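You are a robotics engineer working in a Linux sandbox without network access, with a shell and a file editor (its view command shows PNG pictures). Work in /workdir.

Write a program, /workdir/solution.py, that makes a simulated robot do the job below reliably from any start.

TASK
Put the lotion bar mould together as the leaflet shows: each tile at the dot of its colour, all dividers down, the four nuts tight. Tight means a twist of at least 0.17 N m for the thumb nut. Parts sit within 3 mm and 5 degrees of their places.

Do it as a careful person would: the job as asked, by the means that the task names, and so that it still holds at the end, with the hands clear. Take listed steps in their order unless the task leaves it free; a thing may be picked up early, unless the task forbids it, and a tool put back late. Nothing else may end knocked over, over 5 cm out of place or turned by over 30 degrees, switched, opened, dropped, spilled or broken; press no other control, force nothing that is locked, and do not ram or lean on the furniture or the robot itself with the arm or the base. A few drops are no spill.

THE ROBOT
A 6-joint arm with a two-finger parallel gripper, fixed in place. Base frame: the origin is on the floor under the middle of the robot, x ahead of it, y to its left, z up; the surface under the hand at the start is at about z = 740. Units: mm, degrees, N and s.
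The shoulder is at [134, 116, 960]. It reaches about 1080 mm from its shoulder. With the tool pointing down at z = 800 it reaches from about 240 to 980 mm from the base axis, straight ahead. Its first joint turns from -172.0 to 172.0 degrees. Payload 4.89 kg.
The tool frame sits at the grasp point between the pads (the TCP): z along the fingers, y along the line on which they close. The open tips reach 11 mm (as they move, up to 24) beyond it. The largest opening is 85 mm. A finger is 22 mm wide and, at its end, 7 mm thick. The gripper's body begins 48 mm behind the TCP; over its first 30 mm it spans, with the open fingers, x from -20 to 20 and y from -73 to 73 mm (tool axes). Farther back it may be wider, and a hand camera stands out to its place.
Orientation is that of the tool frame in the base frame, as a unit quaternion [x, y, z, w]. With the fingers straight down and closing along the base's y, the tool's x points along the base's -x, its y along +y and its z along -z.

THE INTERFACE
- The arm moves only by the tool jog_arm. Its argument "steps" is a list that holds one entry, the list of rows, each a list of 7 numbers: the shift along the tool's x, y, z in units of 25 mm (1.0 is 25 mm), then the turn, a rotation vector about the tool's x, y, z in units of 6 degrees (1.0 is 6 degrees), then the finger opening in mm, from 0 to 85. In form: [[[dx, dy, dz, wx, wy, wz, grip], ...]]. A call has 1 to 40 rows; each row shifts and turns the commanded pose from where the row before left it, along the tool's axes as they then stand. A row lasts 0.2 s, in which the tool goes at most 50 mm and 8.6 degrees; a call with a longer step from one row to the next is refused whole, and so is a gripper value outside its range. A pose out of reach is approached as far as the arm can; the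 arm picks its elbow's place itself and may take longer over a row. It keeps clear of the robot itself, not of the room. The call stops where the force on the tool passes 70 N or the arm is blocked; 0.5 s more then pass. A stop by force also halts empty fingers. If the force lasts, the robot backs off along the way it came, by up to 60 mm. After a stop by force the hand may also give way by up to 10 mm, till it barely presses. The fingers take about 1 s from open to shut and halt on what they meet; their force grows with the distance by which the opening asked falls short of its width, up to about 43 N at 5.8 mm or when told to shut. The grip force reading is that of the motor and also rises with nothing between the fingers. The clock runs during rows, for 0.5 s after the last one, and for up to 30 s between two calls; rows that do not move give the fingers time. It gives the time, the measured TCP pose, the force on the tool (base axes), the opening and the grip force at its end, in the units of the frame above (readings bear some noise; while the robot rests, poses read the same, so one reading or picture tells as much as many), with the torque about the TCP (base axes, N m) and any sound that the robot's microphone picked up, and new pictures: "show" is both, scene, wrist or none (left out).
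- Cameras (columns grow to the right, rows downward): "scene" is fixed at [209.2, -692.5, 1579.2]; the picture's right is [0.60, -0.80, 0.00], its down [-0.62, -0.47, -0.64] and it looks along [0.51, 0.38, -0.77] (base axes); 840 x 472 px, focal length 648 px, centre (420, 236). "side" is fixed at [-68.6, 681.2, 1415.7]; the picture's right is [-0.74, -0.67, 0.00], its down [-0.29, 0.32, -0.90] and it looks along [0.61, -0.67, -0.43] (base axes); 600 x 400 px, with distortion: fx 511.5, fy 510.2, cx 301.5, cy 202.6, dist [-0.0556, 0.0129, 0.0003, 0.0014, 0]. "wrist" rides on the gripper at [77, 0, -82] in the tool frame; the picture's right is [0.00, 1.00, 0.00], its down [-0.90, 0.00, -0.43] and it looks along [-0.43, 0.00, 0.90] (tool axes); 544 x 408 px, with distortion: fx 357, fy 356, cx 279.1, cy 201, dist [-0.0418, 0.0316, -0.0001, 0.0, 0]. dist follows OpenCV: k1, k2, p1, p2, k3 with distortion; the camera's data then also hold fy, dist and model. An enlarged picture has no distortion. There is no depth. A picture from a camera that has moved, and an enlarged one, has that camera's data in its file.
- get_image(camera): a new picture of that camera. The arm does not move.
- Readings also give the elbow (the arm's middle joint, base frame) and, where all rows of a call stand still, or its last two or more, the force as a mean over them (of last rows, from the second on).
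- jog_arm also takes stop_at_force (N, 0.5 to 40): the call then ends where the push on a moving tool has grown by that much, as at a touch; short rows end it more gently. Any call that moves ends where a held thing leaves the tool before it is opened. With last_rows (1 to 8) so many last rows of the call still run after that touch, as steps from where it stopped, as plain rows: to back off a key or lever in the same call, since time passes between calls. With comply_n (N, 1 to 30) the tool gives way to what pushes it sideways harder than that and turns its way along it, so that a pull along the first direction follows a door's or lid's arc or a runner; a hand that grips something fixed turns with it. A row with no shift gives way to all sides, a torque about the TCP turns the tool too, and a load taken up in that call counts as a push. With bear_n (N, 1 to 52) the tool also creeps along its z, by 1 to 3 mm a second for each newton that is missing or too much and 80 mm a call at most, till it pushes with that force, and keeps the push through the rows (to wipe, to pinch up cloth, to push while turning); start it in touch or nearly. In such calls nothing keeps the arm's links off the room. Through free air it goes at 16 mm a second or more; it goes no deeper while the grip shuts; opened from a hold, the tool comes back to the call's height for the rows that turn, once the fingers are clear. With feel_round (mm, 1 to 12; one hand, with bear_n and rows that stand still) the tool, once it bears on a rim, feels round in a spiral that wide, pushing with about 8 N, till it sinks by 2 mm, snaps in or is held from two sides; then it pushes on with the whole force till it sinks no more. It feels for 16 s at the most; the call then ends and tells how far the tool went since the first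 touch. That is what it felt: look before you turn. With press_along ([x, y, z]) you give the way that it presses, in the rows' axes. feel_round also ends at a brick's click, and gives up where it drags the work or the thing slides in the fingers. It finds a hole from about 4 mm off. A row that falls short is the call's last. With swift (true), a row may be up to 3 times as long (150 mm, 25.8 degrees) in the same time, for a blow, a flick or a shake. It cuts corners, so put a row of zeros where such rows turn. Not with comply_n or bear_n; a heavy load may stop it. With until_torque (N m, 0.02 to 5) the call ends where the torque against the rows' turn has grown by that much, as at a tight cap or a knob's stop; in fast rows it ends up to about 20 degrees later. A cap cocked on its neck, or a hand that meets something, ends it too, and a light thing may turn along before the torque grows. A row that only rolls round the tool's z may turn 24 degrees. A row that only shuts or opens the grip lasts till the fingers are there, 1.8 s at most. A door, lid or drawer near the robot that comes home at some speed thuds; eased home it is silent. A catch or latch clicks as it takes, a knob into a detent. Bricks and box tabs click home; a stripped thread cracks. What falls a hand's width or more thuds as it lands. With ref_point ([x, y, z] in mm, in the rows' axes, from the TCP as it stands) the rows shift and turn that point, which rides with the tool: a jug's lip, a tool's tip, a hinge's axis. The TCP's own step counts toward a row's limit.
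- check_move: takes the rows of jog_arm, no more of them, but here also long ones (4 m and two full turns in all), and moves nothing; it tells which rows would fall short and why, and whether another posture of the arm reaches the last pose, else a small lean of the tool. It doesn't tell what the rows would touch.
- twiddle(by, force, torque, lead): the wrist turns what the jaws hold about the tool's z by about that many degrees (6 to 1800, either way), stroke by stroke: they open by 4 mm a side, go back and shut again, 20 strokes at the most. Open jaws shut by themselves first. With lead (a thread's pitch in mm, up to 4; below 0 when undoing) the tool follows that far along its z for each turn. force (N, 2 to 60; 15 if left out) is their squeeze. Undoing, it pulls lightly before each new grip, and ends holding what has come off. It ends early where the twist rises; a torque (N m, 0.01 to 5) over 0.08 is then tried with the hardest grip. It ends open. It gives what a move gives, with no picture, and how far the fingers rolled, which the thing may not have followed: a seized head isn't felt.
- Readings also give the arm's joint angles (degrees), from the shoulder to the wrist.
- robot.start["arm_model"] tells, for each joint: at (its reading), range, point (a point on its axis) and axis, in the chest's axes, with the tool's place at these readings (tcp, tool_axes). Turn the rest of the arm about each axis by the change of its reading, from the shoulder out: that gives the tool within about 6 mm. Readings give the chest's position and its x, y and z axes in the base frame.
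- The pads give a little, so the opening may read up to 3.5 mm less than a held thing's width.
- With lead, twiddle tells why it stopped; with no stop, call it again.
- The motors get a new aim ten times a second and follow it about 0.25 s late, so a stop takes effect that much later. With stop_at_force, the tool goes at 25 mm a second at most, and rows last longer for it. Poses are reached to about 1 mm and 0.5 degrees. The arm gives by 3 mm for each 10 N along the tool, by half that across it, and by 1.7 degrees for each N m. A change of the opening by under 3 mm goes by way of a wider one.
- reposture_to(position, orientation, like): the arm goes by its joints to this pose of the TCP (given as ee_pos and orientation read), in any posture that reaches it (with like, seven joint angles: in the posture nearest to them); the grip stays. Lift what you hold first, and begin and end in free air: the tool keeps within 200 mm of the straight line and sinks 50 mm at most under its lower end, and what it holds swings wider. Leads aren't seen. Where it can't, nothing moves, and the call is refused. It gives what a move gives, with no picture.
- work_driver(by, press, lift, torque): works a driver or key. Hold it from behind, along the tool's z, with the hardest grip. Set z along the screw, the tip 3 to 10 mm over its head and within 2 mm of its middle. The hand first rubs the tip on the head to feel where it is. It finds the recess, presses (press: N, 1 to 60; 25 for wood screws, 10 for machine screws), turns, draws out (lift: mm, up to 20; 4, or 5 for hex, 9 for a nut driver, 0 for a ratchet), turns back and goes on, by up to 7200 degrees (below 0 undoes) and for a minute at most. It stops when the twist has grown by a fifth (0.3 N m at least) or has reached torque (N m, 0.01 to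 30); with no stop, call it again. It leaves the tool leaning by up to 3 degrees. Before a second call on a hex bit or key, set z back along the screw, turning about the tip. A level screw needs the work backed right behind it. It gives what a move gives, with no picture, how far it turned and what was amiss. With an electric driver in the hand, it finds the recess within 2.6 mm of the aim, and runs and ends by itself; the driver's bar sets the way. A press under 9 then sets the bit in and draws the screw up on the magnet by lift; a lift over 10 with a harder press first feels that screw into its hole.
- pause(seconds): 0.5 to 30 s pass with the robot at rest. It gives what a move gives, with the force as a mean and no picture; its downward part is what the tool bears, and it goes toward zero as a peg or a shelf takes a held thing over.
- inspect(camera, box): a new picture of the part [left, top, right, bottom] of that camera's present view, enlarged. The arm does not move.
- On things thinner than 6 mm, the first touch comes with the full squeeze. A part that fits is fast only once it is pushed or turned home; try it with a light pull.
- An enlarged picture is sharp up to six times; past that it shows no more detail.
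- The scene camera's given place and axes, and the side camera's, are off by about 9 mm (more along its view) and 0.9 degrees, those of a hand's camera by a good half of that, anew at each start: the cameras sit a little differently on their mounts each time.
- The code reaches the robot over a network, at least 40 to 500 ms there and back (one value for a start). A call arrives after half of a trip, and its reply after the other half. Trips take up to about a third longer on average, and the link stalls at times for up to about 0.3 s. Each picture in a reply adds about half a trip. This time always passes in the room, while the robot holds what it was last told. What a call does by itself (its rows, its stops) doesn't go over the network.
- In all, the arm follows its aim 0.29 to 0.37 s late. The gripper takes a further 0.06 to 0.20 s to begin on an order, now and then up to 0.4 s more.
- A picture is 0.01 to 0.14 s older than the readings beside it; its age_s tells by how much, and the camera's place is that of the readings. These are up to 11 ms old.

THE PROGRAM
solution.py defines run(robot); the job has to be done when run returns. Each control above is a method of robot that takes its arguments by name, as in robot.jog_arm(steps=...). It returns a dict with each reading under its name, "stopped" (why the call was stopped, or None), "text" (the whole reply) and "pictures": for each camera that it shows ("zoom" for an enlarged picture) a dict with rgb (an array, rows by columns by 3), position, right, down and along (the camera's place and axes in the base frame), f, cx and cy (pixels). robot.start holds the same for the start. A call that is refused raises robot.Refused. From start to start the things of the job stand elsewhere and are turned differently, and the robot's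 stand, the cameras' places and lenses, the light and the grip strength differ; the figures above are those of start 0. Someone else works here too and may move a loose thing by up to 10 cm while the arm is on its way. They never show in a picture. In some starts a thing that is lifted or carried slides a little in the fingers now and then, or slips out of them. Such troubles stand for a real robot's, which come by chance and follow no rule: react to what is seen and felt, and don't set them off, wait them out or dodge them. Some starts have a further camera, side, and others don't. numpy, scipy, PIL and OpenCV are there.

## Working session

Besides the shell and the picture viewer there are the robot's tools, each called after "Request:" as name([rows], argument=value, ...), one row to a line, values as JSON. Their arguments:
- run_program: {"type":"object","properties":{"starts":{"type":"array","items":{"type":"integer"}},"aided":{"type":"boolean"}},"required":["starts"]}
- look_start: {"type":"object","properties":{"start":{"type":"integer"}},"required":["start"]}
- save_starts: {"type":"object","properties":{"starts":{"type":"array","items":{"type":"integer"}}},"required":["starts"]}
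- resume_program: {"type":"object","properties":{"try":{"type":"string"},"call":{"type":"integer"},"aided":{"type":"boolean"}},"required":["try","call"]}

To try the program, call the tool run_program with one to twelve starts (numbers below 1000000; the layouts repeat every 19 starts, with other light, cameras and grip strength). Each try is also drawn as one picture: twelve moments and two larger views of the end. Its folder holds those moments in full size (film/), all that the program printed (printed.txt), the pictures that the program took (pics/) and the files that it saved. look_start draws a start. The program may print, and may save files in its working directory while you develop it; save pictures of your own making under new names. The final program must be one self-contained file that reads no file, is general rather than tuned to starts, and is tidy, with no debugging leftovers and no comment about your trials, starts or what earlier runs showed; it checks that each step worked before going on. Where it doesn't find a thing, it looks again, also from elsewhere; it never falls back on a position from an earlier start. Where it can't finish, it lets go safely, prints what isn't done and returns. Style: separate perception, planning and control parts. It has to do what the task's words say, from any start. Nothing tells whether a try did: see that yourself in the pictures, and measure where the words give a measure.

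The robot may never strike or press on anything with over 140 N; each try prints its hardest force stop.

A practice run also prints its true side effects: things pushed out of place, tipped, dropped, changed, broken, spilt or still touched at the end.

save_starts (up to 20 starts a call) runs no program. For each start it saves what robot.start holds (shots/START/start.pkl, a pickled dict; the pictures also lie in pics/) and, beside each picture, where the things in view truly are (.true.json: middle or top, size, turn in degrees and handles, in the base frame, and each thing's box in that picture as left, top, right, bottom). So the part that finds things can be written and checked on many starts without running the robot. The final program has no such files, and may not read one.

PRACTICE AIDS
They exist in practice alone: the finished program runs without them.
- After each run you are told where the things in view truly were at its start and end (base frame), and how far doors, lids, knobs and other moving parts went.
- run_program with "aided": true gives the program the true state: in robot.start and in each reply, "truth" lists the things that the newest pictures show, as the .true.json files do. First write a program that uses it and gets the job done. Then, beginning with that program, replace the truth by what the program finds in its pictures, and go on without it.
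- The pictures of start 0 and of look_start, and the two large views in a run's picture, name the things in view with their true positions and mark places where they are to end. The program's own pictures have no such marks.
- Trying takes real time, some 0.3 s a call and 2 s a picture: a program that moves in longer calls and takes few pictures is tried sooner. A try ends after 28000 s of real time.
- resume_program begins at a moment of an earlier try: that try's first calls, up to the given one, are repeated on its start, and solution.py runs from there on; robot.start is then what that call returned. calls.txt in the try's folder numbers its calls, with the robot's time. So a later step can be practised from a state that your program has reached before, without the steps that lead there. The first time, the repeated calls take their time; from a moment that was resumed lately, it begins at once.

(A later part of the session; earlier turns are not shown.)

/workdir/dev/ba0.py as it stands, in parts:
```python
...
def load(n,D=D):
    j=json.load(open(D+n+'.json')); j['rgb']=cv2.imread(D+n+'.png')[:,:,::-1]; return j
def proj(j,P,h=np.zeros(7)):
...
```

View /tmp/m2.png

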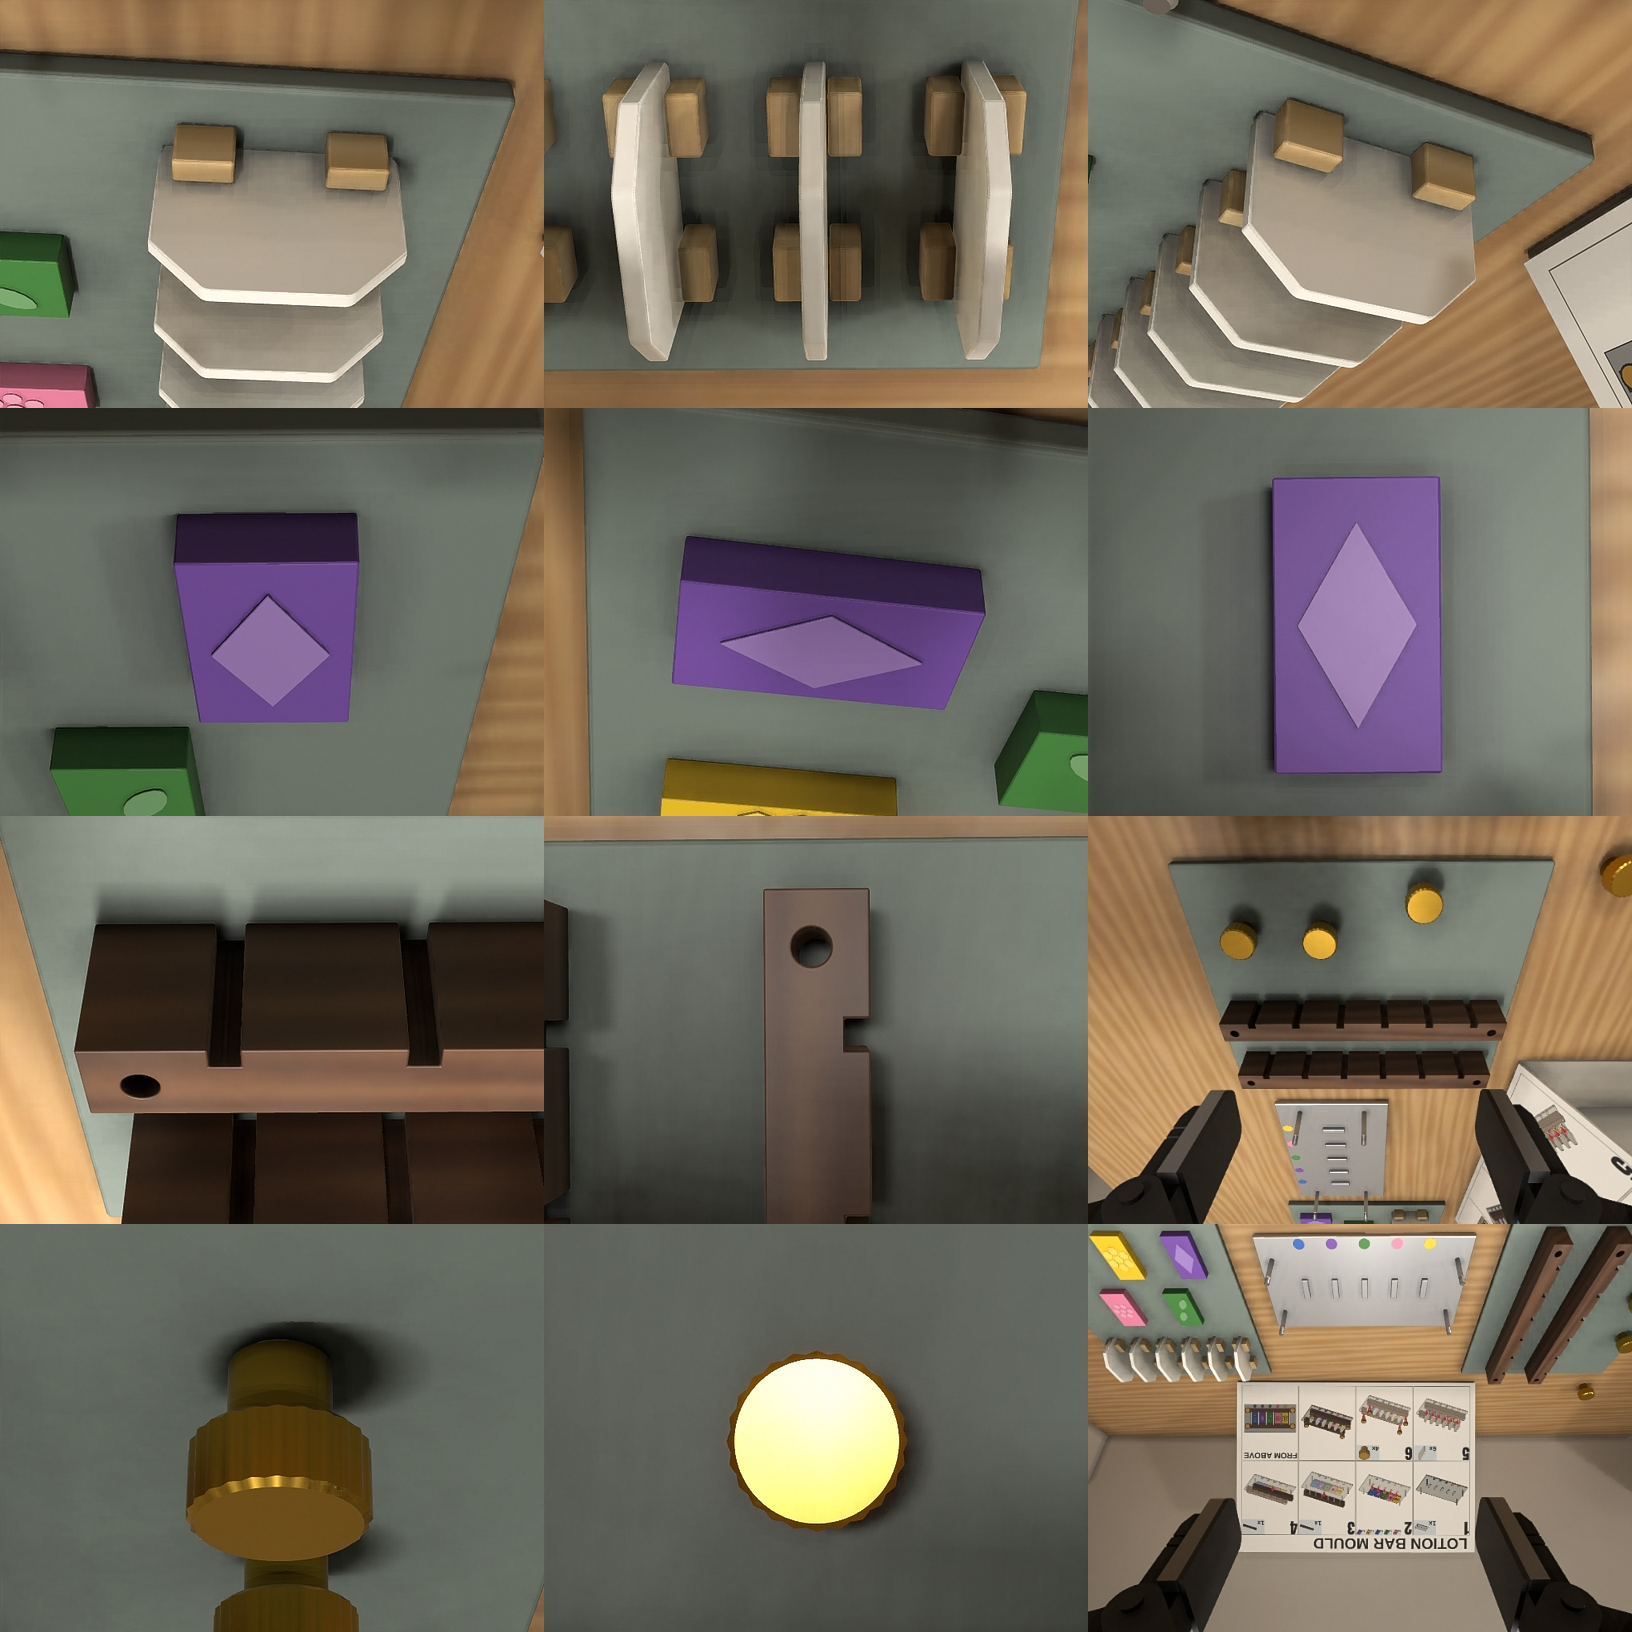

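```bash
cd /workdir; cat > dev/meas0.py <<'E'
import sys; sys.argv=sys.argv[:1]
from ba0 import *
import glob,os
H={'runs/005_start0/':np.array([5.225,-2.426,-8.313,.445,-.424,.385,0]),'runs/004_start14/':np.array([4.837,-6.458,6.17,-.54,-.062,-.364,0])}
def bp(D,n,uv,ax,val):
    j=load(n,D); out=[]
    for p in uv:
        fr=[i for i in range(3) if i!=ax]
        def P(x):
            q=np.zeros(3); q[fr]=x; q[ax]=val; return q
        c=np.array(j['position'])+200*np.array(j['along'])
        s=least_squares(lambda x:proj(j,P(x),H[D])[0]-p,c[fr]); out.append(P(s.x))
    print(n); print(np.round(out,1)); return np.array(out)
A,B='runs/005_start0/','runs/004_start14/'
for D in (A,B):
  for f in sorted(glob.glob(D+'*.json')):
    j=json.load(open(f)); n=os.path.basename(f)
    if 'q' in j and not n.startswith('s'):
        M=np.array([j['right'],j['down'],j['along']]); R=Rot.from_matrix(M.T@np.array([[0,1,0],[-0.9032,0,-0.4293],[-0.4293,0,0.9032]]))
        print(n[:-5],np.round(np.array(j['position'])-R.apply([77,0,-82])-j['ee'],1),end='; ')
  print()
bp(A,'div',[(163,146),(393,152),(157,176),(403,184),(149,244),(406,256),(202,293),(351,296)],1,-429.3)
bp(A,'tile3',[(1274-1088,479-408),(1439-1088,478-408),(1277-1088,772-408),(1441-1088,772-408)],2,759)
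bp(A,'wall2',[(765-544,890-816),(869-544,889-816),(811-544,946-816),(790-544,946-816),(832-544,946-816),(869-544,1017-816),(869-544,1051-816),(844-544,1017-816),(844-544,1051-816),(869-544,1216-816)],2,782)
bp(A,'nut2',[(817-544,1441-1224),(734-544,1441-1224),(900-544,1441-1224),(727-544,1441-1224),(907-544,1441-1224)],2,774.5)
bp(A,'nut',[(228,1365-1224),(331,1365-1224),(187,1450-1224),(372,1450-1224)],0,633)
bp(A,'nut',[(280,1339-1224)],0,633-7.8);bp(A,'nut',[(280,1404-1224),(280,1476-1224)],0,633-12);bp(A,'nut',[(280,1487-1224)],0,633-11.2)
bp(B,'rib3',[(247,551-408),(294,551-408),(248,716-408),(294,716-408),(464,551-408),(29,551-408)],2,747)
bp(B,'stud',[(259,125),(243,125),(275,125),(350,16),(329,369)],2,747)
bp(B,'stud',[(255,341),(256,282),(238,282),(274,282),(242,341),(267,341)],0,645.5)
for n in ('c1','c6'):
    cv2.imwrite(f'/tmp/{n}.png',cv2.resize(cv2.imread(A+n+'.png'),None,fx=3,fy=3,interpolation=cv2.INTER_CUBIC))
# pixel convention
D='runs/002_start0/'
for n in ('w1','w1z','w1z2'):
    j=load(n,D); im=j['rgb'].astype(float); w=np.clip(im[...,2]-im[...,1]-15,0,None); w[int(200):]=0
    m=(w>8).astype(np.uint8); k,l,st,ce=cv2.connectedComponentsWithStats(m); ce=ce[1:][st[1:,4]>100]
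    K=np.array([[j['f'],0,j['cx']],[0,j.get('fy',j['f']),j['cy']],[0,0,1]])
    for off in (0,.5): print(n,off,np.round(cv2.undistortPoints((ce+off)[:,None],K,np.array(j.get('dist',[0]*5),float))[:,0]*357,2).ravel())
E
PYTHONPATH=dev python3 dev/meas0.py
```

```text
Traceback (most recent call last):
  File "/workdir/dev/meas0.py", line 2, in <module>
    from ba0 import *
  File "/workdir/dev/ba0.py", line 1, in <module>
    import numpy as np, cv2, json, sys
ModuleNotFoundError: No module named 'cv2'
```

```bash
cd /workdir; echo $PYTHONPATH; python3 dev/meas0.py
```

```text
c0 [ 0.6  0.8 -0.5]; c1 [ 0.3  1.  -0.3]; c2 [ 0.6  1.2 -0.4]; c3 [ 0.4  1.  -0.1]; c4 [ 0.3  1.  -0.6]; c5 [ 0.3  1.1 -0.7]; c6 [ 0.3  0.9 -0.5]; c7 [ 0.6  0.7 -0.7]; div [ 0.6  0.6 -0.2]; div2 [ 0.9  0.8 -0.4]; div3 [ 0.8  0.3 -0.1]; far [ 0.9  0.8 -0.2]; far2 [ 0.7  1.1 -0.1]; far3 [ 0.7  0.4 -0.2]; nut [ 0.8  1.  -0.3]; nut2 [ 0.5  0.8 -0.1]; tile [0.9 0.9 0.1]; tile2 [ 0.7  0.7 -0.3]; tile3 [-0.   0.7 -0.4]; wall [ 0.2  0.4 -0.5]; wall2 [ 0.4  0.7 -0.6]; wall3 [ 0.5  0.6 -0.5]; 
c0 [-0.   0.7 -0.4]; c1 [-0.5  0.7 -0.1]; c2 [-0.3  0.6 -0.4]; c3 [-0.4  0.7 -0.3]; c4 [-0.   0.9 -0.2]; c5 [-0.2  0.6 -0.4]; c6 [-0.1  0.9 -0.3]; c7 [ 0.3  0.4 -0.2]; div [-0.1 -0.1 -0.5]; div2 [ 0.2  0.7 -0.2]; far [-0.1  0.6 -0.6]; nut [0.2 1.1 0.1]; rib [ 0.3  0.8 -0.1]; rib2 [-0.1  1.1 -0.2]; rib3 [-0.4  0.7 -0.5]; tile [ 0.3  0.5 -0.1]; tile2 [-0.4  0.5 -0. ]; wall [-0.2  0.5 -0.1]; wall2 [-0.3  0.6 -0.5]; 
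div
[[ 767.7 -429.3  750.2]
 [ 829.9 -429.3  747.9]
 [ 767.1 -429.3  760.9]
 [ 831.7 -429.3  759.4]
 [ 767.3 -429.3  783. ]
 [ 830.6 -429.3  783.1]
 [ 781.1 -429.3  796.6]
 [ 816.3 -429.3  795.7]]
tile3
[[ 606.5 -466.5  759. ]
 [ 606.6 -436.6  759. ]
 [ 659.6 -466.4  759. ]
 [ 659.9 -436.7  759. ]]
wall2
[[603.9  15.  782. ]
 [603.9  34.3 782. ]
 [614.3  23.5 782. ]
 [614.3  19.6 782. ]
 [614.4  27.3 782. ]
 [627.6  34.1 782. ]
 [633.9  34.  782. ]
 [627.5  29.5 782. ]
 [633.8  29.4 782. ]
 [664.5  33.7 782. ]]
nut2
[[633.5 103.6 774.5]
 [633.4  92.1 774.5]
 [633.5 115.2 774.5]
 [633.4  91.1 774.5]
 [633.5 116.1 774.5]]
nut
[[633.   96.3 749.2]
 [633.  111.  749.3]
 [633.   91.  762.9]
 [633.  116.5 763.2]]
nut
[[625.2 103.9 749.9]]
nut
[[621.  104.  762.8]
 [621.  104.1 773.4]]
nut
[[621.8 104.1 774.5]]
rib3
[[ 669.  -251.4  747. ]
 [ 668.9 -243.3  747. ]
 [ 697.5 -251.   747. ]
 [ 697.4 -243.1  747. ]
 [ 668.7 -214.   747. ]
 [ 669.2 -289.   747. ]]
stud
[[ 645.7 -138.3  747. ]
 [ 645.7 -141.3  747. ]
 [ 645.7 -135.3  747. ]
 [ 616.7 -122.9  747. ]
 [ 751.7 -121.8  747. ]]
stud
[[ 645.5 -138.   791.4]
 [ 645.5 -138.1  780.4]
 [ 645.5 -141.1  780.5]
 [ 645.5 -135.1  780.4]
 [ 645.5 -140.1  791.4]
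 [ 645.5 -136.1  791.4]]
w1 0 [-119.45 -124.89  -61.92 -125.05]
w1 0.5 [-118.94 -124.37  -61.41 -124.54]
w1z 0 [-119.51 -124.85  -61.96 -125.14]
w1z 0.5 [-119.01 -124.35  -61.46 -124.63]
w1z2 0 [-119.27 -124.88  -61.79 -125.11]
w1z2 0.5 [-119.02 -124.63  -61.54 -124.86]
```

```bash
cd /workdir; cat > /tmp/a.py <<'E'
import pickle, json, numpy as np, cv2
out=[]
for i in (0,5,14,4,16,2):
    s=pickle.load(open(f'shots/{i}/start.pkl','rb')); p=s['pictures']['scene']
    b=[t for t in json.load(open(f'shots/{i}/pics/000_scene.true.json'))['things'] if t['name']=='mould base'][0]['centre']
    k=2.2
    X,Y=np.meshgrid(np.arange(600,-500,-k),np.arange(750,-700,-k),indexing='ij')
    P=np.stack([X+b[0],Y+b[1],X*0+740],-1)-p['position']
    z=P@p['along']; u=P@p['right']/z*p['f']+p['cx']; v=P@p['down']/z*p['f']+p['cy']
    im=cv2.remap(p['rgb'][:,:,::-1],u.astype('f4'),v.astype('f4'),1)
    for g in range(-600,800,100):
        cv2.line(im,(int((750-g)/k),0),(int((750-g)/k),8),(0,255,255)); cv2.putText(im,str(g),(int((750-g)/k)-12,20),0,.35,(0,255,255))
        cv2.line(im,(0,int((600-g)/k)),(8,int((600-g)/k)),(0,255,255)); cv2.putText(im,str(g),(10,int((600-g)/k)+4),0,.35,(0,255,255))
    out.append(im)
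cv2.imwrite('/tmp/m1.png',np.vstack([np.hstack(out[:3]),np.hstack(out[3:])]))
E
python3 /tmp/a.py
```

```text
(no output)
```

View /tmp/m1.png

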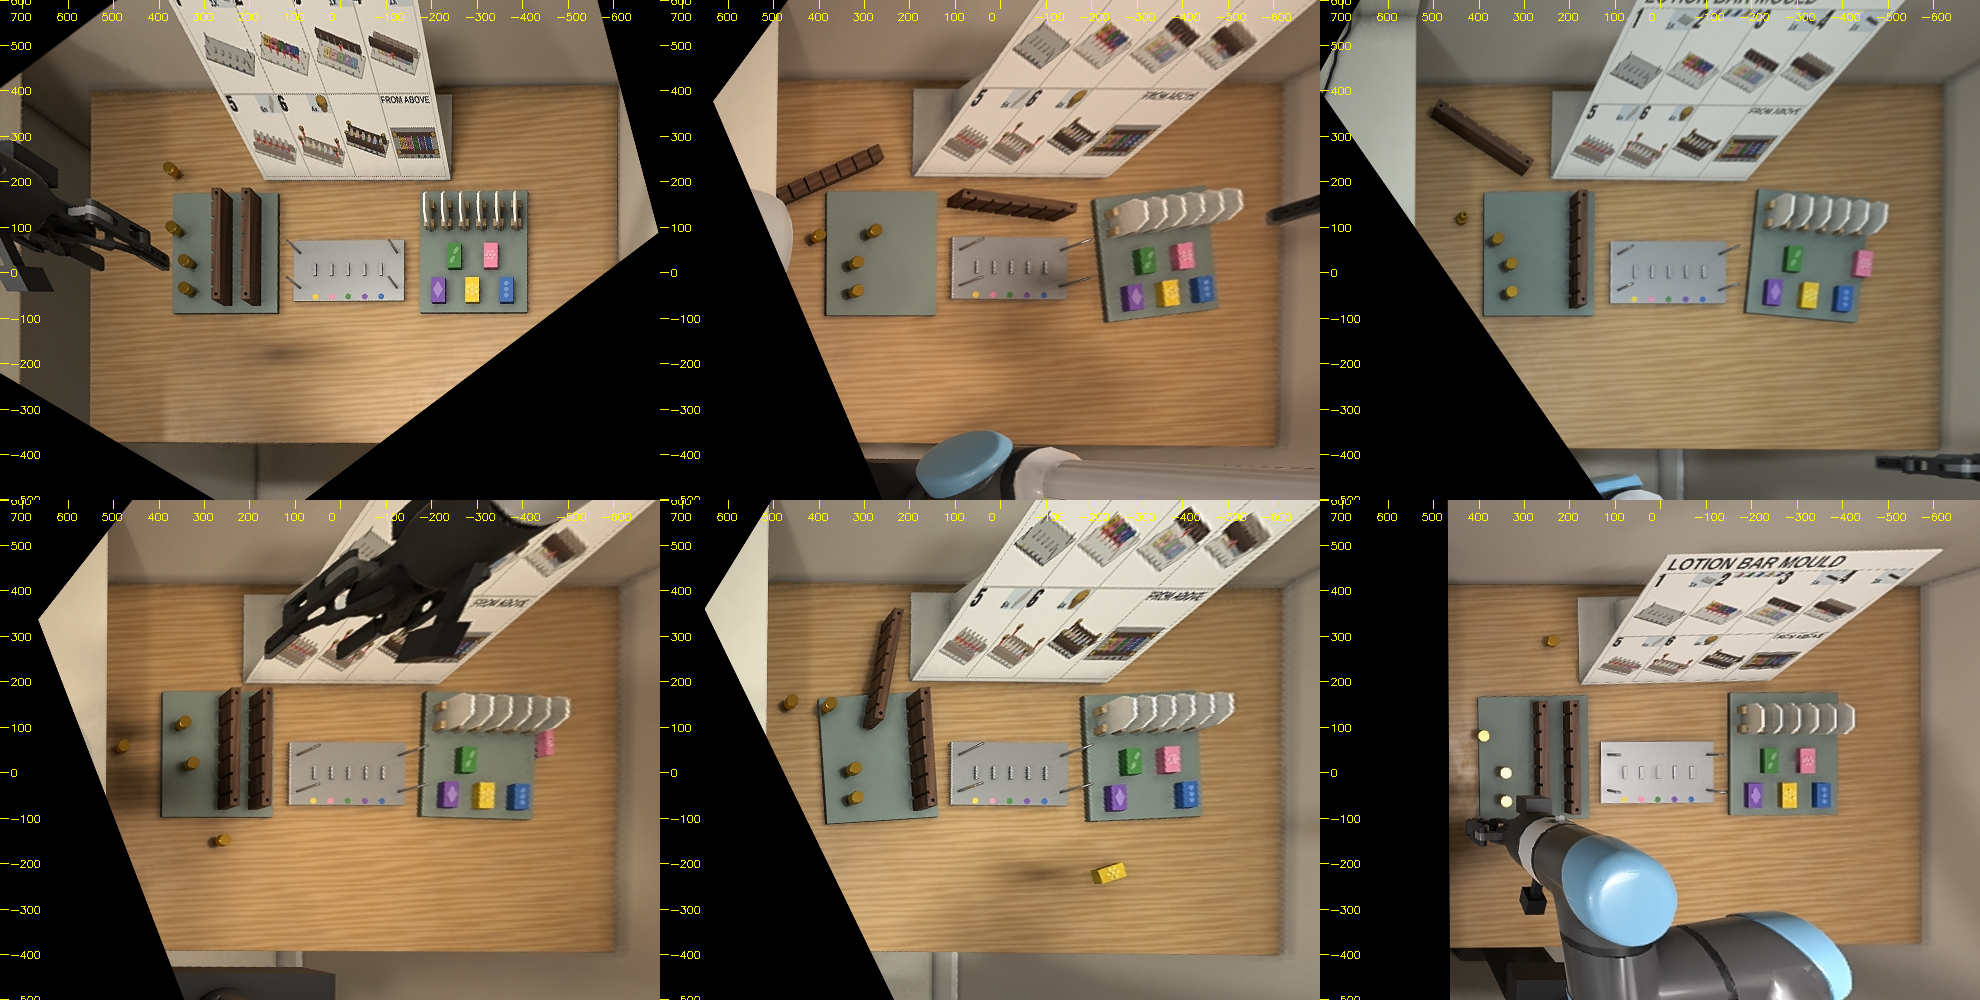

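```bash
mkdir -p /workdir/dev/src; cd /workdir/dev; cat > src/a_geometry.py <<'E'
"""Assemble the lotion bar mould in the leaflet's order: tiles, walls, dividers, nuts.

Units are mm, degrees and N. A pose is a 4 x 4 matrix, in the robot's base frame unless named otherwise.
"""
import itertools
from dataclasses import dataclass, field

import cv2
import numpy as np
from scipy import ndimage
from scipy.optimize import least_squares, linear_sum_assignment
from scipy.spatial.transform import Rotation

# ======================================================================================================
# Geometry
# ======================================================================================================

X, Y, Z = np.eye(3)


class Trouble(Exception):
    """A step did not work out."""


def pose(rotation=None, position=(0, 0, 0)):
    matrix = np.eye(4)
    if rotation is not None:
        matrix[:3, :3] = rotation
    matrix[:3, 3] = position
    return matrix


def shift(x, y, z):
    return pose(position=(x, y, z))


def turn(axis, degrees):
    return pose(cv2.Rodrigues(np.radians(degrees) * np.asarray(axis, float))[0])


def twist(vector):
    """The pose of a shift (mm) followed by a rotation vector (degrees)."""
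    return pose(cv2.Rodrigues(np.radians(vector[3:6]))[0], vector[:3])


def inverse(matrix):
    return pose(matrix[:3, :3].T, -matrix[:3, :3].T @ matrix[:3, 3])


def apply(matrix, points):
    return np.asarray(points, float) @ matrix[:3, :3].T + matrix[:3, 3]


def unit(vector):
    vector = np.asarray(vector, float)
    return vector / np.maximum(np.linalg.norm(vector, axis=-1, keepdims=True), 1e-12)


def rotation_vector(matrix):
    return Rotation.from_matrix(matrix[:3, :3]).as_rotvec(degrees=True)


def difference(first, second):
    """Distance and angle between two poses."""
    step = inverse(first) @ second
    return np.linalg.norm(step[:3, 3]), np.linalg.norm(rotation_vector(step))


def between(first, second, share):
    rotation = first[:3, :3] @ turn(rotation_vector(inverse(first) @ second), share)[:3, :3]
    return pose(rotation, first[:3, 3] + share * (second[:3, 3] - first[:3, 3]))


def angle(first, second):
    return np.degrees(np.arccos(np.clip(unit(first) @ unit(second), -1, 1)))


def wrap(degrees):
    return (degrees + 180) % 360 - 180


def heading(vector):
    return np.degrees(np.arctan2(vector[1], vector[0]))


def swing(source, goal):
    """The least rotation that takes one direction to another."""
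    axis = np.cross(source, goal)
    if np.linalg.norm(axis) < 1e-6:
        axis = np.cross(source, np.eye(3)[np.argmin(np.abs(source))])
    return turn(unit(axis), angle(source, goal))


def downward(yaw, pitch=0.0):
    """Tool orientation: fingers down, camera toward the robot at yaw 0; positive pitch draws the tips back."""
    return turn(Z, yaw) @ turn(Y, 180 + pitch)


E
cat > core0.py <<'E'
CAMERA = pose(np.array([[0, 1, 0], [-0.9032, 0, -0.4293], [-0.4293, 0, 0.9032]]).T, (77, 0, -82))
CAMERA[:3, :3] = Rotation.from_matrix(CAMERA[:3, :3]).as_matrix()
import json
class Kinematics:
    def __init__(self, start):
        model = start['arm_model']
        chest = pose(np.array(start['chest axes']).T, start['chest position'])
        self.used = [i for i, axis in enumerate(model['axis']) if np.linalg.norm(axis) > 0.5]
        self.points = apply(chest, np.array(model['point'])[self.used])
        self.axes = unit(np.array(model['axis'])[self.used]) @ chest[:3, :3].T
        self.home = np.array(model['at'])[self.used]
        self.limits = np.array(model['range'])[self.used]
        self.tool = chest @ pose(Rotation.from_matrix(np.array(model['tool_axes']).T).as_matrix(), model['tcp'])
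class Arm:
    def __init__(s,robot):
        s.r=robot; s.take(robot.start); s.g=85
    def take(s,r):
        s.last=r; s.T=pose(Rotation.from_quat(r['orientation']).as_matrix(),r['ee_pos'])
    def go(s,T,g=None,hold=1,step=45,**kw):
        if g is not None: s.g=g
        d,a=difference(s.T,T); n=int(max(1,np.ceil(d/step),np.ceil(a/8)))
        P=[between(s.T,T,k/n) for k in range(n+1)]+[T]*hold
        rows=[]
        for A,B in zip(P,P[1:]):
            D=inverse(A)@B; rows.append([*map(float,D[:3,3]/25),*map(float,rotation_vector(D)/6),float(s.g)])
        for k in range(0,len(rows),40):
            r=s.r.jog_arm(steps=[rows[k:k+40]],**kw)
            if r['stopped']: print('STOP',r['stopped']); break
        s.take(r)
        e=difference(s.T,T)
        print('go',np.round(T[:3,3],1),'->',r['ee_pos'],np.round(e,1),'F',r['wrist_force'],r['moment'],'w',r['gripper_width'],r['finger_force'],'t',r['time_s'], r['text'][-200:] if e[0]>4 else '')
        return r
    def shot(s,name,zoom=1,c=(272,204),cam='wrist',size=(544,408)):
        w,h=size[0]/2/zoom,size[1]/2/zoom
        if zoom: 
            p=s.r.inspect(camera=cam,box=[c[0]-w,c[1]-h,c[0]+w,c[1]+h])['pictures']['zoom']
        save(name,p,dict(ee=s.last['ee_pos'],q=s.last['orientation'],w=s.last['gripper_width'])); return p
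def save(name,pic,extra=None):
    cv2.imwrite(name+'.png',pic['rgb'][:,:,::-1])
    d={k:(v.tolist() if hasattr(v,'tolist') else v) for k,v in pic.items() if k!='rgb'}
    if extra: d.update(extra)
    json.dump(d,open(name+'.json','w'))
def look(target,dist,yaw,pitch):
    T=downward(yaw,pitch); C=T@CAMERA
    return shift(*(np.array(target,float)-dist*C[:3,2]-C[:3,3]))@T
E
cat src/a_geometry.py core0.py - > ../solution.py <<'E'
def run(robot):
    a=Arm(robot)
    a.go(shift(0,0,1130-a.T[2,3])@a.T)
    a.go(shift(520,-200,1130)@downward(0,10)); a.shot('o0')
    B=None
    for r in (robot.start,a.r.get_image(camera='wrist'),a.r.get_image(camera='scene')):
        for t in r.get('truth',[]):
            if t['name']=='mould base': B=np.array([t['centre'][0],t['centre'][1],740.])
    json.dump(robot.start.get('truth'),open('truth.json','w'))
    T=B+[-59,0,7]
    for i,(d,y,p,z) in enumerate([(330,0,10,2.5),(240,0,30,1.8),(300,75,15,1.8),(240,0,-25,1.8),(300,-75,15,1.8),(250,-40,-15,1.8)]):
        a.go(look(T,d,y,p)); a.shot(f'c{i}',z)
    a.go(shift(0,0,1050-a.T[2,3])@a.T)
    for i,(x,y,yaw,p) in enumerate([(170,-370,-20,-5),(-130,-370,0,15),(-130,0,0,15),(170,0,0,-5),(-130,380,0,15),(240,380,10,-5)]):
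        a.go(look(B+[x+40,y,0],480,yaw,p)); a.shot(f'v{i}')
E
python3 -c "
import numpy as np,sys
exec(open('../solution.py').read())
print(downward(0,25).round(2), Rotation.from_matrix(downward(0,25)[:3,:3]).as_quat())
for (x,y,yaw,p) in [(170,-370,-20,-5),(-130,-370,0,15),(-130,0,0,15),(170,0,0,-5),(-130,380,0,15),(240,380,10,-5)]: print(look(np.array([x+40,y,0]),480,yaw,p)[:3,3].round())
"
```

```text
[[-0.91  0.   -0.42  0.  ]
 [ 0.    1.    0.    0.  ]
 [ 0.42  0.   -0.91  0.  ]
 [ 0.    0.    0.    1.  ]] [ 0.          0.97629601  0.         -0.21643961]
[  60. -316.  339.]
[-124. -370.  373.]
[-124.    0.  373.]
[ 51.   0. 339.]
[-124.  380.  373.]
[123. 352. 339.]
```

Request:
run_program(starts=[19,20,21,22,23,24,25,26,27,28], aided=true)

```text
start 19: the program ran to its end; ended at 49 s after 30 calls; force stops 0; side effects: none; picture: runs/006_start19/film.png
truly, at the start (base frame, mm): mould base middle [683.0, -248.0, 766.0], turned -90.0 degrees; purple stamp tile middle [633.0, -453.0, 754.0], turned -90.0 degrees; yellow stamp tile middle [633.0, -528.0, 754.0], turned -90.0 degrees; blue stamp tile middle [633.0, -603.0, 754.0], turned -90.0 degrees; green stamp tile middle [708.0, -488.0, 754.0], turned -90.0 degrees; pink stamp tile middle [708.0, -568.0, 754.0], turned -90.0 degrees; grooved wall middle [723.0, -42.0, 765.0], turned 0.0 degrees; grooved wall middle [723.0, 23.0, 765.0], turned 0.0 degrees; divider plate middle [798.0, -433.0, 772.0], turned -90.0 degrees; divider plate middle [798.0, -471.0, 772.0], turned -90.0 degrees; divider plate middle [798.0, -509.0, 772.0], turned -90.0 degrees; divider plate middle [798.0, -547.0, 772.0], turned -90.0 degrees; divider plate middle [798.0, -585.0, 772.0], turned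 -90.0 degrees; divider plate middle [798.0, -623.0, 772.0], turned -90.0 degrees; thumb nut middle [633.0, 102.0, 762.0], turned 180.0 degrees; thumb nut middle [693.0, 102.0, 762.0], turned 180.0 degrees
truly, at the end (base frame, mm): mould base middle [683.0, -248.0, 766.0], turned -90.0 degrees; purple stamp tile middle [633.0, -453.0, 754.0], turned -90.0 degrees; yellow stamp tile middle [633.0, -528.0, 754.0], turned -90.0 degrees; blue stamp tile middle [633.0, -603.0, 754.0], turned -90.0 degrees; green stamp tile middle [708.0, -488.0, 754.0], turned -90.0 degrees; pink stamp tile middle [708.0, -568.0, 754.0], turned -90.0 degrees; grooved wall middle [723.0, -42.0, 765.0], turned 0.0 degrees; grooved wall middle [723.0, 23.0, 765.0], turned 0.0 degrees; divider plate middle [798.0, -433.0, 772.0], turned -90.0 degrees; divider plate middle [798.0, -471.0, 772.0], turned -90.0 degrees; divider plate middle [798.0, -509.0, 772.0], turned -90.0 degrees; divider plate middle [798.0, -547.0, 772.0], turned -90.0 degrees; divider plate middle [798.0, -585.0, 772.0], turned -90.0 degrees; divider plate middle [798.0, -623.0, 772.0], turned -90.0 degrees; thumb nut middle [633.0, 102.0, 762.0], turned 180.0 degrees; thumb nut middle [693.0, 102.0, 762.0], turned 180.0 degrees
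 85.4 0.0 t 1.7 
go [ 520. -200. 1130.] -> [519.0, -202.1, 1132.2] [3.2 0.2] F [0.6, -0.2, -0.4] [0.04, 0.0, 0.0] w 85.4 0.1 t 4.5 
go [ 597.8 -248.   971. ] -> [600.1, -244.4, 970.2] [4.3 0.3] F [0.6, 0.0, 0.1] [0.03, 0.01, 0.01] w 85.4 0.0 t 8.9 5.6, -34.8]
elbow: [187.3, -80.9, 1356.8]
joints allow a turn about the tool's z of: [210.0, -140.0]
chest position: [-0.1, -0.1, 960.0]
chest axes: [[1.0, 0.0, 0.0], [0.0, 1.0, 0.0], [0.0, 0.0, 1.0]]
go [ 668.8 -248.   876.7] -> [669.1, -248.3, 878.3] [1.6 0.3] F [-1.0, -0.5, -0.1] [0.0, 0.0, 0.0] w 85.4 0.0 t 11.5 
go [ 623.7 -249.1  942.9] -> [622.3, -249.5, 940.9] [2.5 0.2] F [0.2, 0.3, -0.6] [0.01, 0.0, -0.01] w 85.4 0.0 t 15.3 
go [ 543.5 -248.   858.1] -> [544.0, -247.3, 859.3] [1.5 0.1] F [-0.5, 0.3, -0.9] [0.0, 0.03, -0.01] w 85.4 0.0 t 19.6 
go [ 623.7 -246.9  942.9] -> [622.6, -247.5, 942.4] [1.4 0.2] F [0.3, -0.2, -0.2] [-0.01, -0.02, -0.01] w 85.4 0.1 t 23.8 
go [ 573.1 -205.3  878. ] -> [574.3, -205.2, 877.7] [1.3 0.5] F [1.0, 0.6, -0.3] [-0.01, 0.03, -0.02] w 85.4 0.1 t 26.9 
go [ 574.3 -205.2 1050. ] -> [577.2, -202.5, 1051.9] [4.4 0.2] F [-0.5, -0.2, -0.4] [-0.04, -0.02, -0.02] w 85.4 0.0 t 29.7 .9, 91.1, 4.8]
elbow: [68.4, 0.0, 1385.5]
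joints allow a turn about the tool's z of: [170.0, -180.0]
chest position: [-0.1, -0.1, 960.0]
chest axes: [[1.0, 0.0, 0.0], [0.0, 1.0, 0.0], [0.0, 0.0, 1.0]]
go [ 743.4 -563.5 1078.9] -> [733.2, -552.1, 1077.6] [15.4  1.4] F [-0.1, -0.3, 1.0] [-0.01, 0.0, 0.0] w 85.4 0.1 t 32.8  short by 18.0 mm and 1.0 degrees)
joints allow a turn about the tool's z of: [200.0, -140.0]
chest position: [-0.1, -0.1, 960.0]
chest axes: [[1.0, -0.0001, 0.0], [0.0001, 1.0, 0.0], [0.0, 0.0, 1.0]]
go [ 559.3 -618.  1112.9] -> [697.0, -564.4, 1083.1] [150.7  23.7] F [0.8, -0.3, -0.4] [-0.02, 0.01, 0.01] w 85.4 0.1 t 34.9  short by 37.0 mm and 6.0 degrees)
joints allow a turn about the tool's z of: [200.0, -140.0]
chest position: [-0.1, -0.1, 960.0]
chest axes: [[1.0, -0.0001, 0.0], [0.0001, 1.0, 0.0], [0.0, 0.0, 1.0]]
go [ 559.3 -248.  1112.9] -> [556.8, -245.3, 1114.0] [3.8 0.2] F [0.0, 0.1, -0.2] [0.0, 0.0, -0.01] w 85.4 0.0 t 38.6 
go [ 733.8 -248.  1078.9] -> [733.1, -248.1, 1077.5] [1.6 0.4] F [0.2, 0.4, 0.4] [0.0, 0.0, 0.04] w 85.4 0.0 t 41.5 
go [ 559.3  132.  1112.9] -> [562.9, 132.0, 1113.1] [3.6 0.3] F [0.5, -0.3, 0.1] [0.01, 0.02, -0.02] w 85.4 0.1 t 45.5 
go [ 806.2  104.4 1078.9] -> [805.4, 101.7, 1078.4] [2.8 0.3] F [-0.1, 0.2, 0.3] [0.01, -0.04, -0.02] w 85.4 0.1 t 48.6

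start 20: the program ran to its end; ended at 36 s after 30 calls; force stops 0; side effects: none; picture: runs/006_start20/film.png
truly, at the start (base frame, mm): mould base middle [583.0, -298.0, 766.0], turned -90.0 degrees; purple stamp tile middle [533.0, -503.0, 754.0], turned -90.0 degrees; yellow stamp tile middle [533.0, -578.0, 754.0], turned -90.0 degrees; blue stamp tile middle [533.0, -653.0, 754.0], turned -90.0 degrees; green stamp tile middle [608.0, -538.0, 754.0], turned -90.0 degrees; pink stamp tile middle [608.0, -618.0, 754.0], turned -90.0 degrees; grooved wall middle [623.0, -92.0, 765.0], turned 0.0 degrees; grooved wall middle [623.0, -27.0, 765.0], turned 0.0 degrees; divider plate middle [698.0, -483.0, 772.0], turned -90.0 degrees; divider plate middle [698.0, -521.0, 772.0], turned -90.0 degrees; divider plate middle [698.0, -559.0, 772.0], turned -90.0 degrees; divider plate middle [698.0, -597.0, 772.0], turned -90.0 degrees; divider plate middle [698.0, -635.0, 772.0], turned -90.0 degrees; divider plate middle [698.0, -673.0, 772.0], turned -90.0 degrees; thumb nut middle [345.0, -143.0, 753.0], turned -159.0 degrees; thumb nut middle [593.0, 52.0, 762.0], turned 180.0 degrees
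truly, at the end (base frame, mm): mould base middle [583.0, -298.0, 766.0], turned -90.0 degrees; purple stamp tile middle [533.0, -503.0, 754.0], turned -90.0 degrees; blue stamp tile middle [533.0, -653.0, 754.0], turned -90.0 degrees; green stamp tile middle [608.0, -538.0, 754.0], turned -90.0 degrees; pink stamp tile middle [608.0, -618.0, 754.0], turned -90.0 degrees; grooved wall middle [623.0, -92.0, 765.0], turned 0.0 degrees; grooved wall middle [623.0, -27.0, 765.0], turned 0.0 degrees; divider plate middle [698.0, -483.0, 772.0], turned -90.0 degrees; divider plate middle [698.0, -521.0, 772.0], turned -90.0 degrees; divider plate middle [698.0, -559.0, 772.0], turned -90.0 degrees; divider plate middle [698.0, -597.0, 772.0], turned -90.0 degrees; divider plate middle [698.0, -635.0, 772.0], turned -90.0 degrees; divider plate middle [698.0, -673.0, 772.0], turned -90.0 degrees; thumb nut middle [345.0, -143.0, 753.0], turned -159.0 degrees; thumb nut middle [593.0, 52.0, 762.0], turned 180.0 degrees; thumb nut middle [657.0, 27.0, 762.0], turned -126.0 degrees
go [ 423.8 -230.  1130. ] -> [423.6, -230.4, 1129.7] [0.5 0. ] F [-1.2, -0.5, -0.3] [0.0, -0.01, 0.0] w 85.4 0.0 t 1.5 
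go [ 520. -200. 1130.] -> [520.1, -199.1, 1129.9] [0.9 0.2] F [-0.1, -0.4, -0.1] [-0.02, -0.04, -0.01] w 85.4 0.0 t 3.0 
go [ 497.8 -298.   971. ] -> [497.3, -298.2, 970.5] [0.8 0.1] F [-0.4, 0.0, 0.3] [0.02, 0.0, -0.01] w 85.4 0.0 t 5.4 
go [ 568.8 -298.   876.7] -> [569.0, -298.1, 877.0] [0.3 0.5] F [-0.4, 0.2, 0.5] [0.0, 0.02, 0.0] w 85.4 0.0 t 7.1 
go [ 523.7 -299.1  942.9] -> [523.8, -298.8, 944.1] [1.2 0.3] F [0.8, 0.5, -0.5] [0.01, -0.03, -0.03] w 85.4 0.1 t 10.2 
go [ 443.5 -298.   858.1] -> [443.8, -297.7, 857.3] [1.  0.3] F [-0.2, -1.3, 0.0] [-0.01, 0.0, 0.01] w 85.4 0.1 t 13.4 
go [ 523.7 -296.9  942.9] -> [523.6, -296.7, 942.8] [0.3 0.3] F [-0.9, -1.1, 0.3] [-0.02, 0.01, -0.02] w 85.4 0.0 t 16.7 
go [ 473.1 -255.3  878. ] -> [473.2, -254.8, 878.5] [0.7 0.2] F [-1.1, -0.5, -0.6] [0.02, 0.0, 0.01] w 85.4 0.0 t 19.1 
go [ 473.2 -254.8 1050. ] -> [473.1, -254.7, 1049.6] [0.4 0.1] F [0.7, 1.1, 0.7] [-0.01, 0.03, -0.01] w 85.4 0.1 t 20.9 
go [ 643.4 -613.5 1078.9] -> [643.3, -613.4, 1079.8] [0.9 0.1] F [0.4, 0.6, 0.9] [-0.03, 0.03, -0.01] w 85.4 0.1 t 23.8 
go [ 459.3 -668.  1112.9] -> [460.4, -668.3, 1114.5] [1.9 0.2] F [-0.3, 0.1, -0.9] [-0.01, 0.01, -0.01] w 85.4 0.0 t 25.8 
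go [ 459.3 -298.  1112.9] -> [460.1, -296.4, 1111.2] [2.5 0.2] F [-0.1, 0.3, 0.4] [-0.02, 0.0, 0.0] w 85.4 0.0 t 28.7 
go [ 633.8 -298.  1078.9] -> [634.1, -298.5, 1078.6] [0.7 0.3] F [0.6, -0.5, -0.4] [-0.02, 0.02, -0.03] w 85.4 0.0 t 30.5 
go [ 459.3   82.  1112.9] -> [457.1, 80.0, 1115.3] [3.8 0.3] F [0.8, 0.4, 0.4] [0.0, 0.0, 0.02] w 85.4 0.1 t 33.6 
go [ 706.2   54.4 1078.9] -> [706.5, 53.9, 1078.5] [0.7 0.4] F [0.1, 0.1, -0.5] [0.01, -0.04, -0.02] w 85.4 0.0 t 35.9

start 21: the program ran to its end; ended at 40 s after 30 calls; force stops 0; side effects: none; picture: runs/006_start21/film.png
truly, at the start (base frame, mm): mould base middle [583.0, -198.0, 766.0], turned -90.0 degrees; purple stamp tile middle [533.0, -403.0, 754.0], turned -90.0 degrees; yellow stamp tile middle [533.0, -478.0, 754.0], turned -90.0 degrees; blue stamp tile middle [533.0, -553.0, 754.0], turned -90.0 degrees; green stamp tile middle [608.0, -438.0, 754.0], turned -90.0 degrees; pink stamp tile middle [608.0, -518.0, 754.0], turned -90.0 degrees; grooved wall middle [616.0, 0.0, 765.0], turned 1.0 degrees; grooved wall middle [615.0, 65.0, 765.0], turned 1.0 degrees; divider plate middle [698.0, -383.0, 772.0], turned -90.0 degrees; divider plate middle [698.0, -421.0, 772.0], turned -90.0 degrees; divider plate middle [698.0, -459.0, 772.0], turned -90.0 degrees; divider plate middle [698.0, -497.0, 772.0], turned -90.0 degrees; divider plate middle [698.0, -535.0, 772.0], turned -90.0 degrees; divider plate middle [698.0, -573.0, 772.0], turned -90.0 degrees; thumb nut middle [524.0, 142.0, 762.0], turned -179.0 degrees; thumb nut middle [584.0, 143.0, 762.0], turned -179.0 degrees
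truly, at the end (base frame, mm): mould base middle [583.0, -198.0, 766.0], turned -90.0 degrees; purple stamp tile middle [533.0, -403.0, 754.0], turned -90.0 degrees; yellow stamp tile middle [533.0, -478.0, 754.0], turned -90.0 degrees; blue stamp tile middle [533.0, -553.0, 754.0], turned -90.0 degrees; green stamp tile middle [608.0, -438.0, 754.0], turned -90.0 degrees; pink stamp tile middle [608.0, -518.0, 754.0], turned -90.0 degrees; grooved wall middle [616.0, 0.0, 765.0], turned 1.0 degrees; grooved wall middle [615.0, 65.0, 765.0], turned 1.0 degrees; divider plate middle [698.0, -383.0, 772.0], turned -90.0 degrees; divider plate middle [698.0, -421.0, 772.0], turned -90.0 degrees; divider plate middle [698.0, -459.0, 772.0], turned -90.0 degrees; divider plate middle [698.0, -497.0, 772.0], turned -90.0 degrees; divider plate middle [698.0, -535.0, 772.0], turned -90.0 degrees; divider plate middle [698.0, -573.0, 772.0], turned -90.0 degrees; thumb nut middle [524.0, 142.0, 762.0], turned -179.0 degrees; thumb nut middle [584.0, 143.0, 762.0], turned -179.0 degrees
go [ 516.7  217.  1130. ] -> [517.0, 218.1, 1129.3] [1.3 0. ] F [0.2, -1.0, -0.3] [0.03, 0.01, 0.0] w 85.2 0.0 t 1.8 
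go [ 520. -200. 1130.] -> [519.1, -200.9, 1131.3] [1.8 0.3] F [0.0, -0.3, 0.7] [0.0, 0.0, -0.05] w 85.2 0.1 t 4.8 
go [ 497.8 -198.   971. ] -> [498.5, -198.2, 970.1] [1.1 0.3] F [0.2, 0.3, 0.2] [0.0, -0.01, 0.01] w 85.2 0.1 t 7.4 
go [ 568.8 -198.   876.7] -> [567.2, -198.2, 876.8] [1.7 0.2] F [-0.7, -0.2, 0.1] [0.02, 0.03, 0.0] w 85.2 0.1 t 9.3 
go [ 523.7 -199.1  942.9] -> [524.2, -199.5, 942.9] [0.6 0.1] F [-0.6, -0.8, 0.4] [0.0, 0.02, -0.02] w 85.2 0.1 t 12.5 
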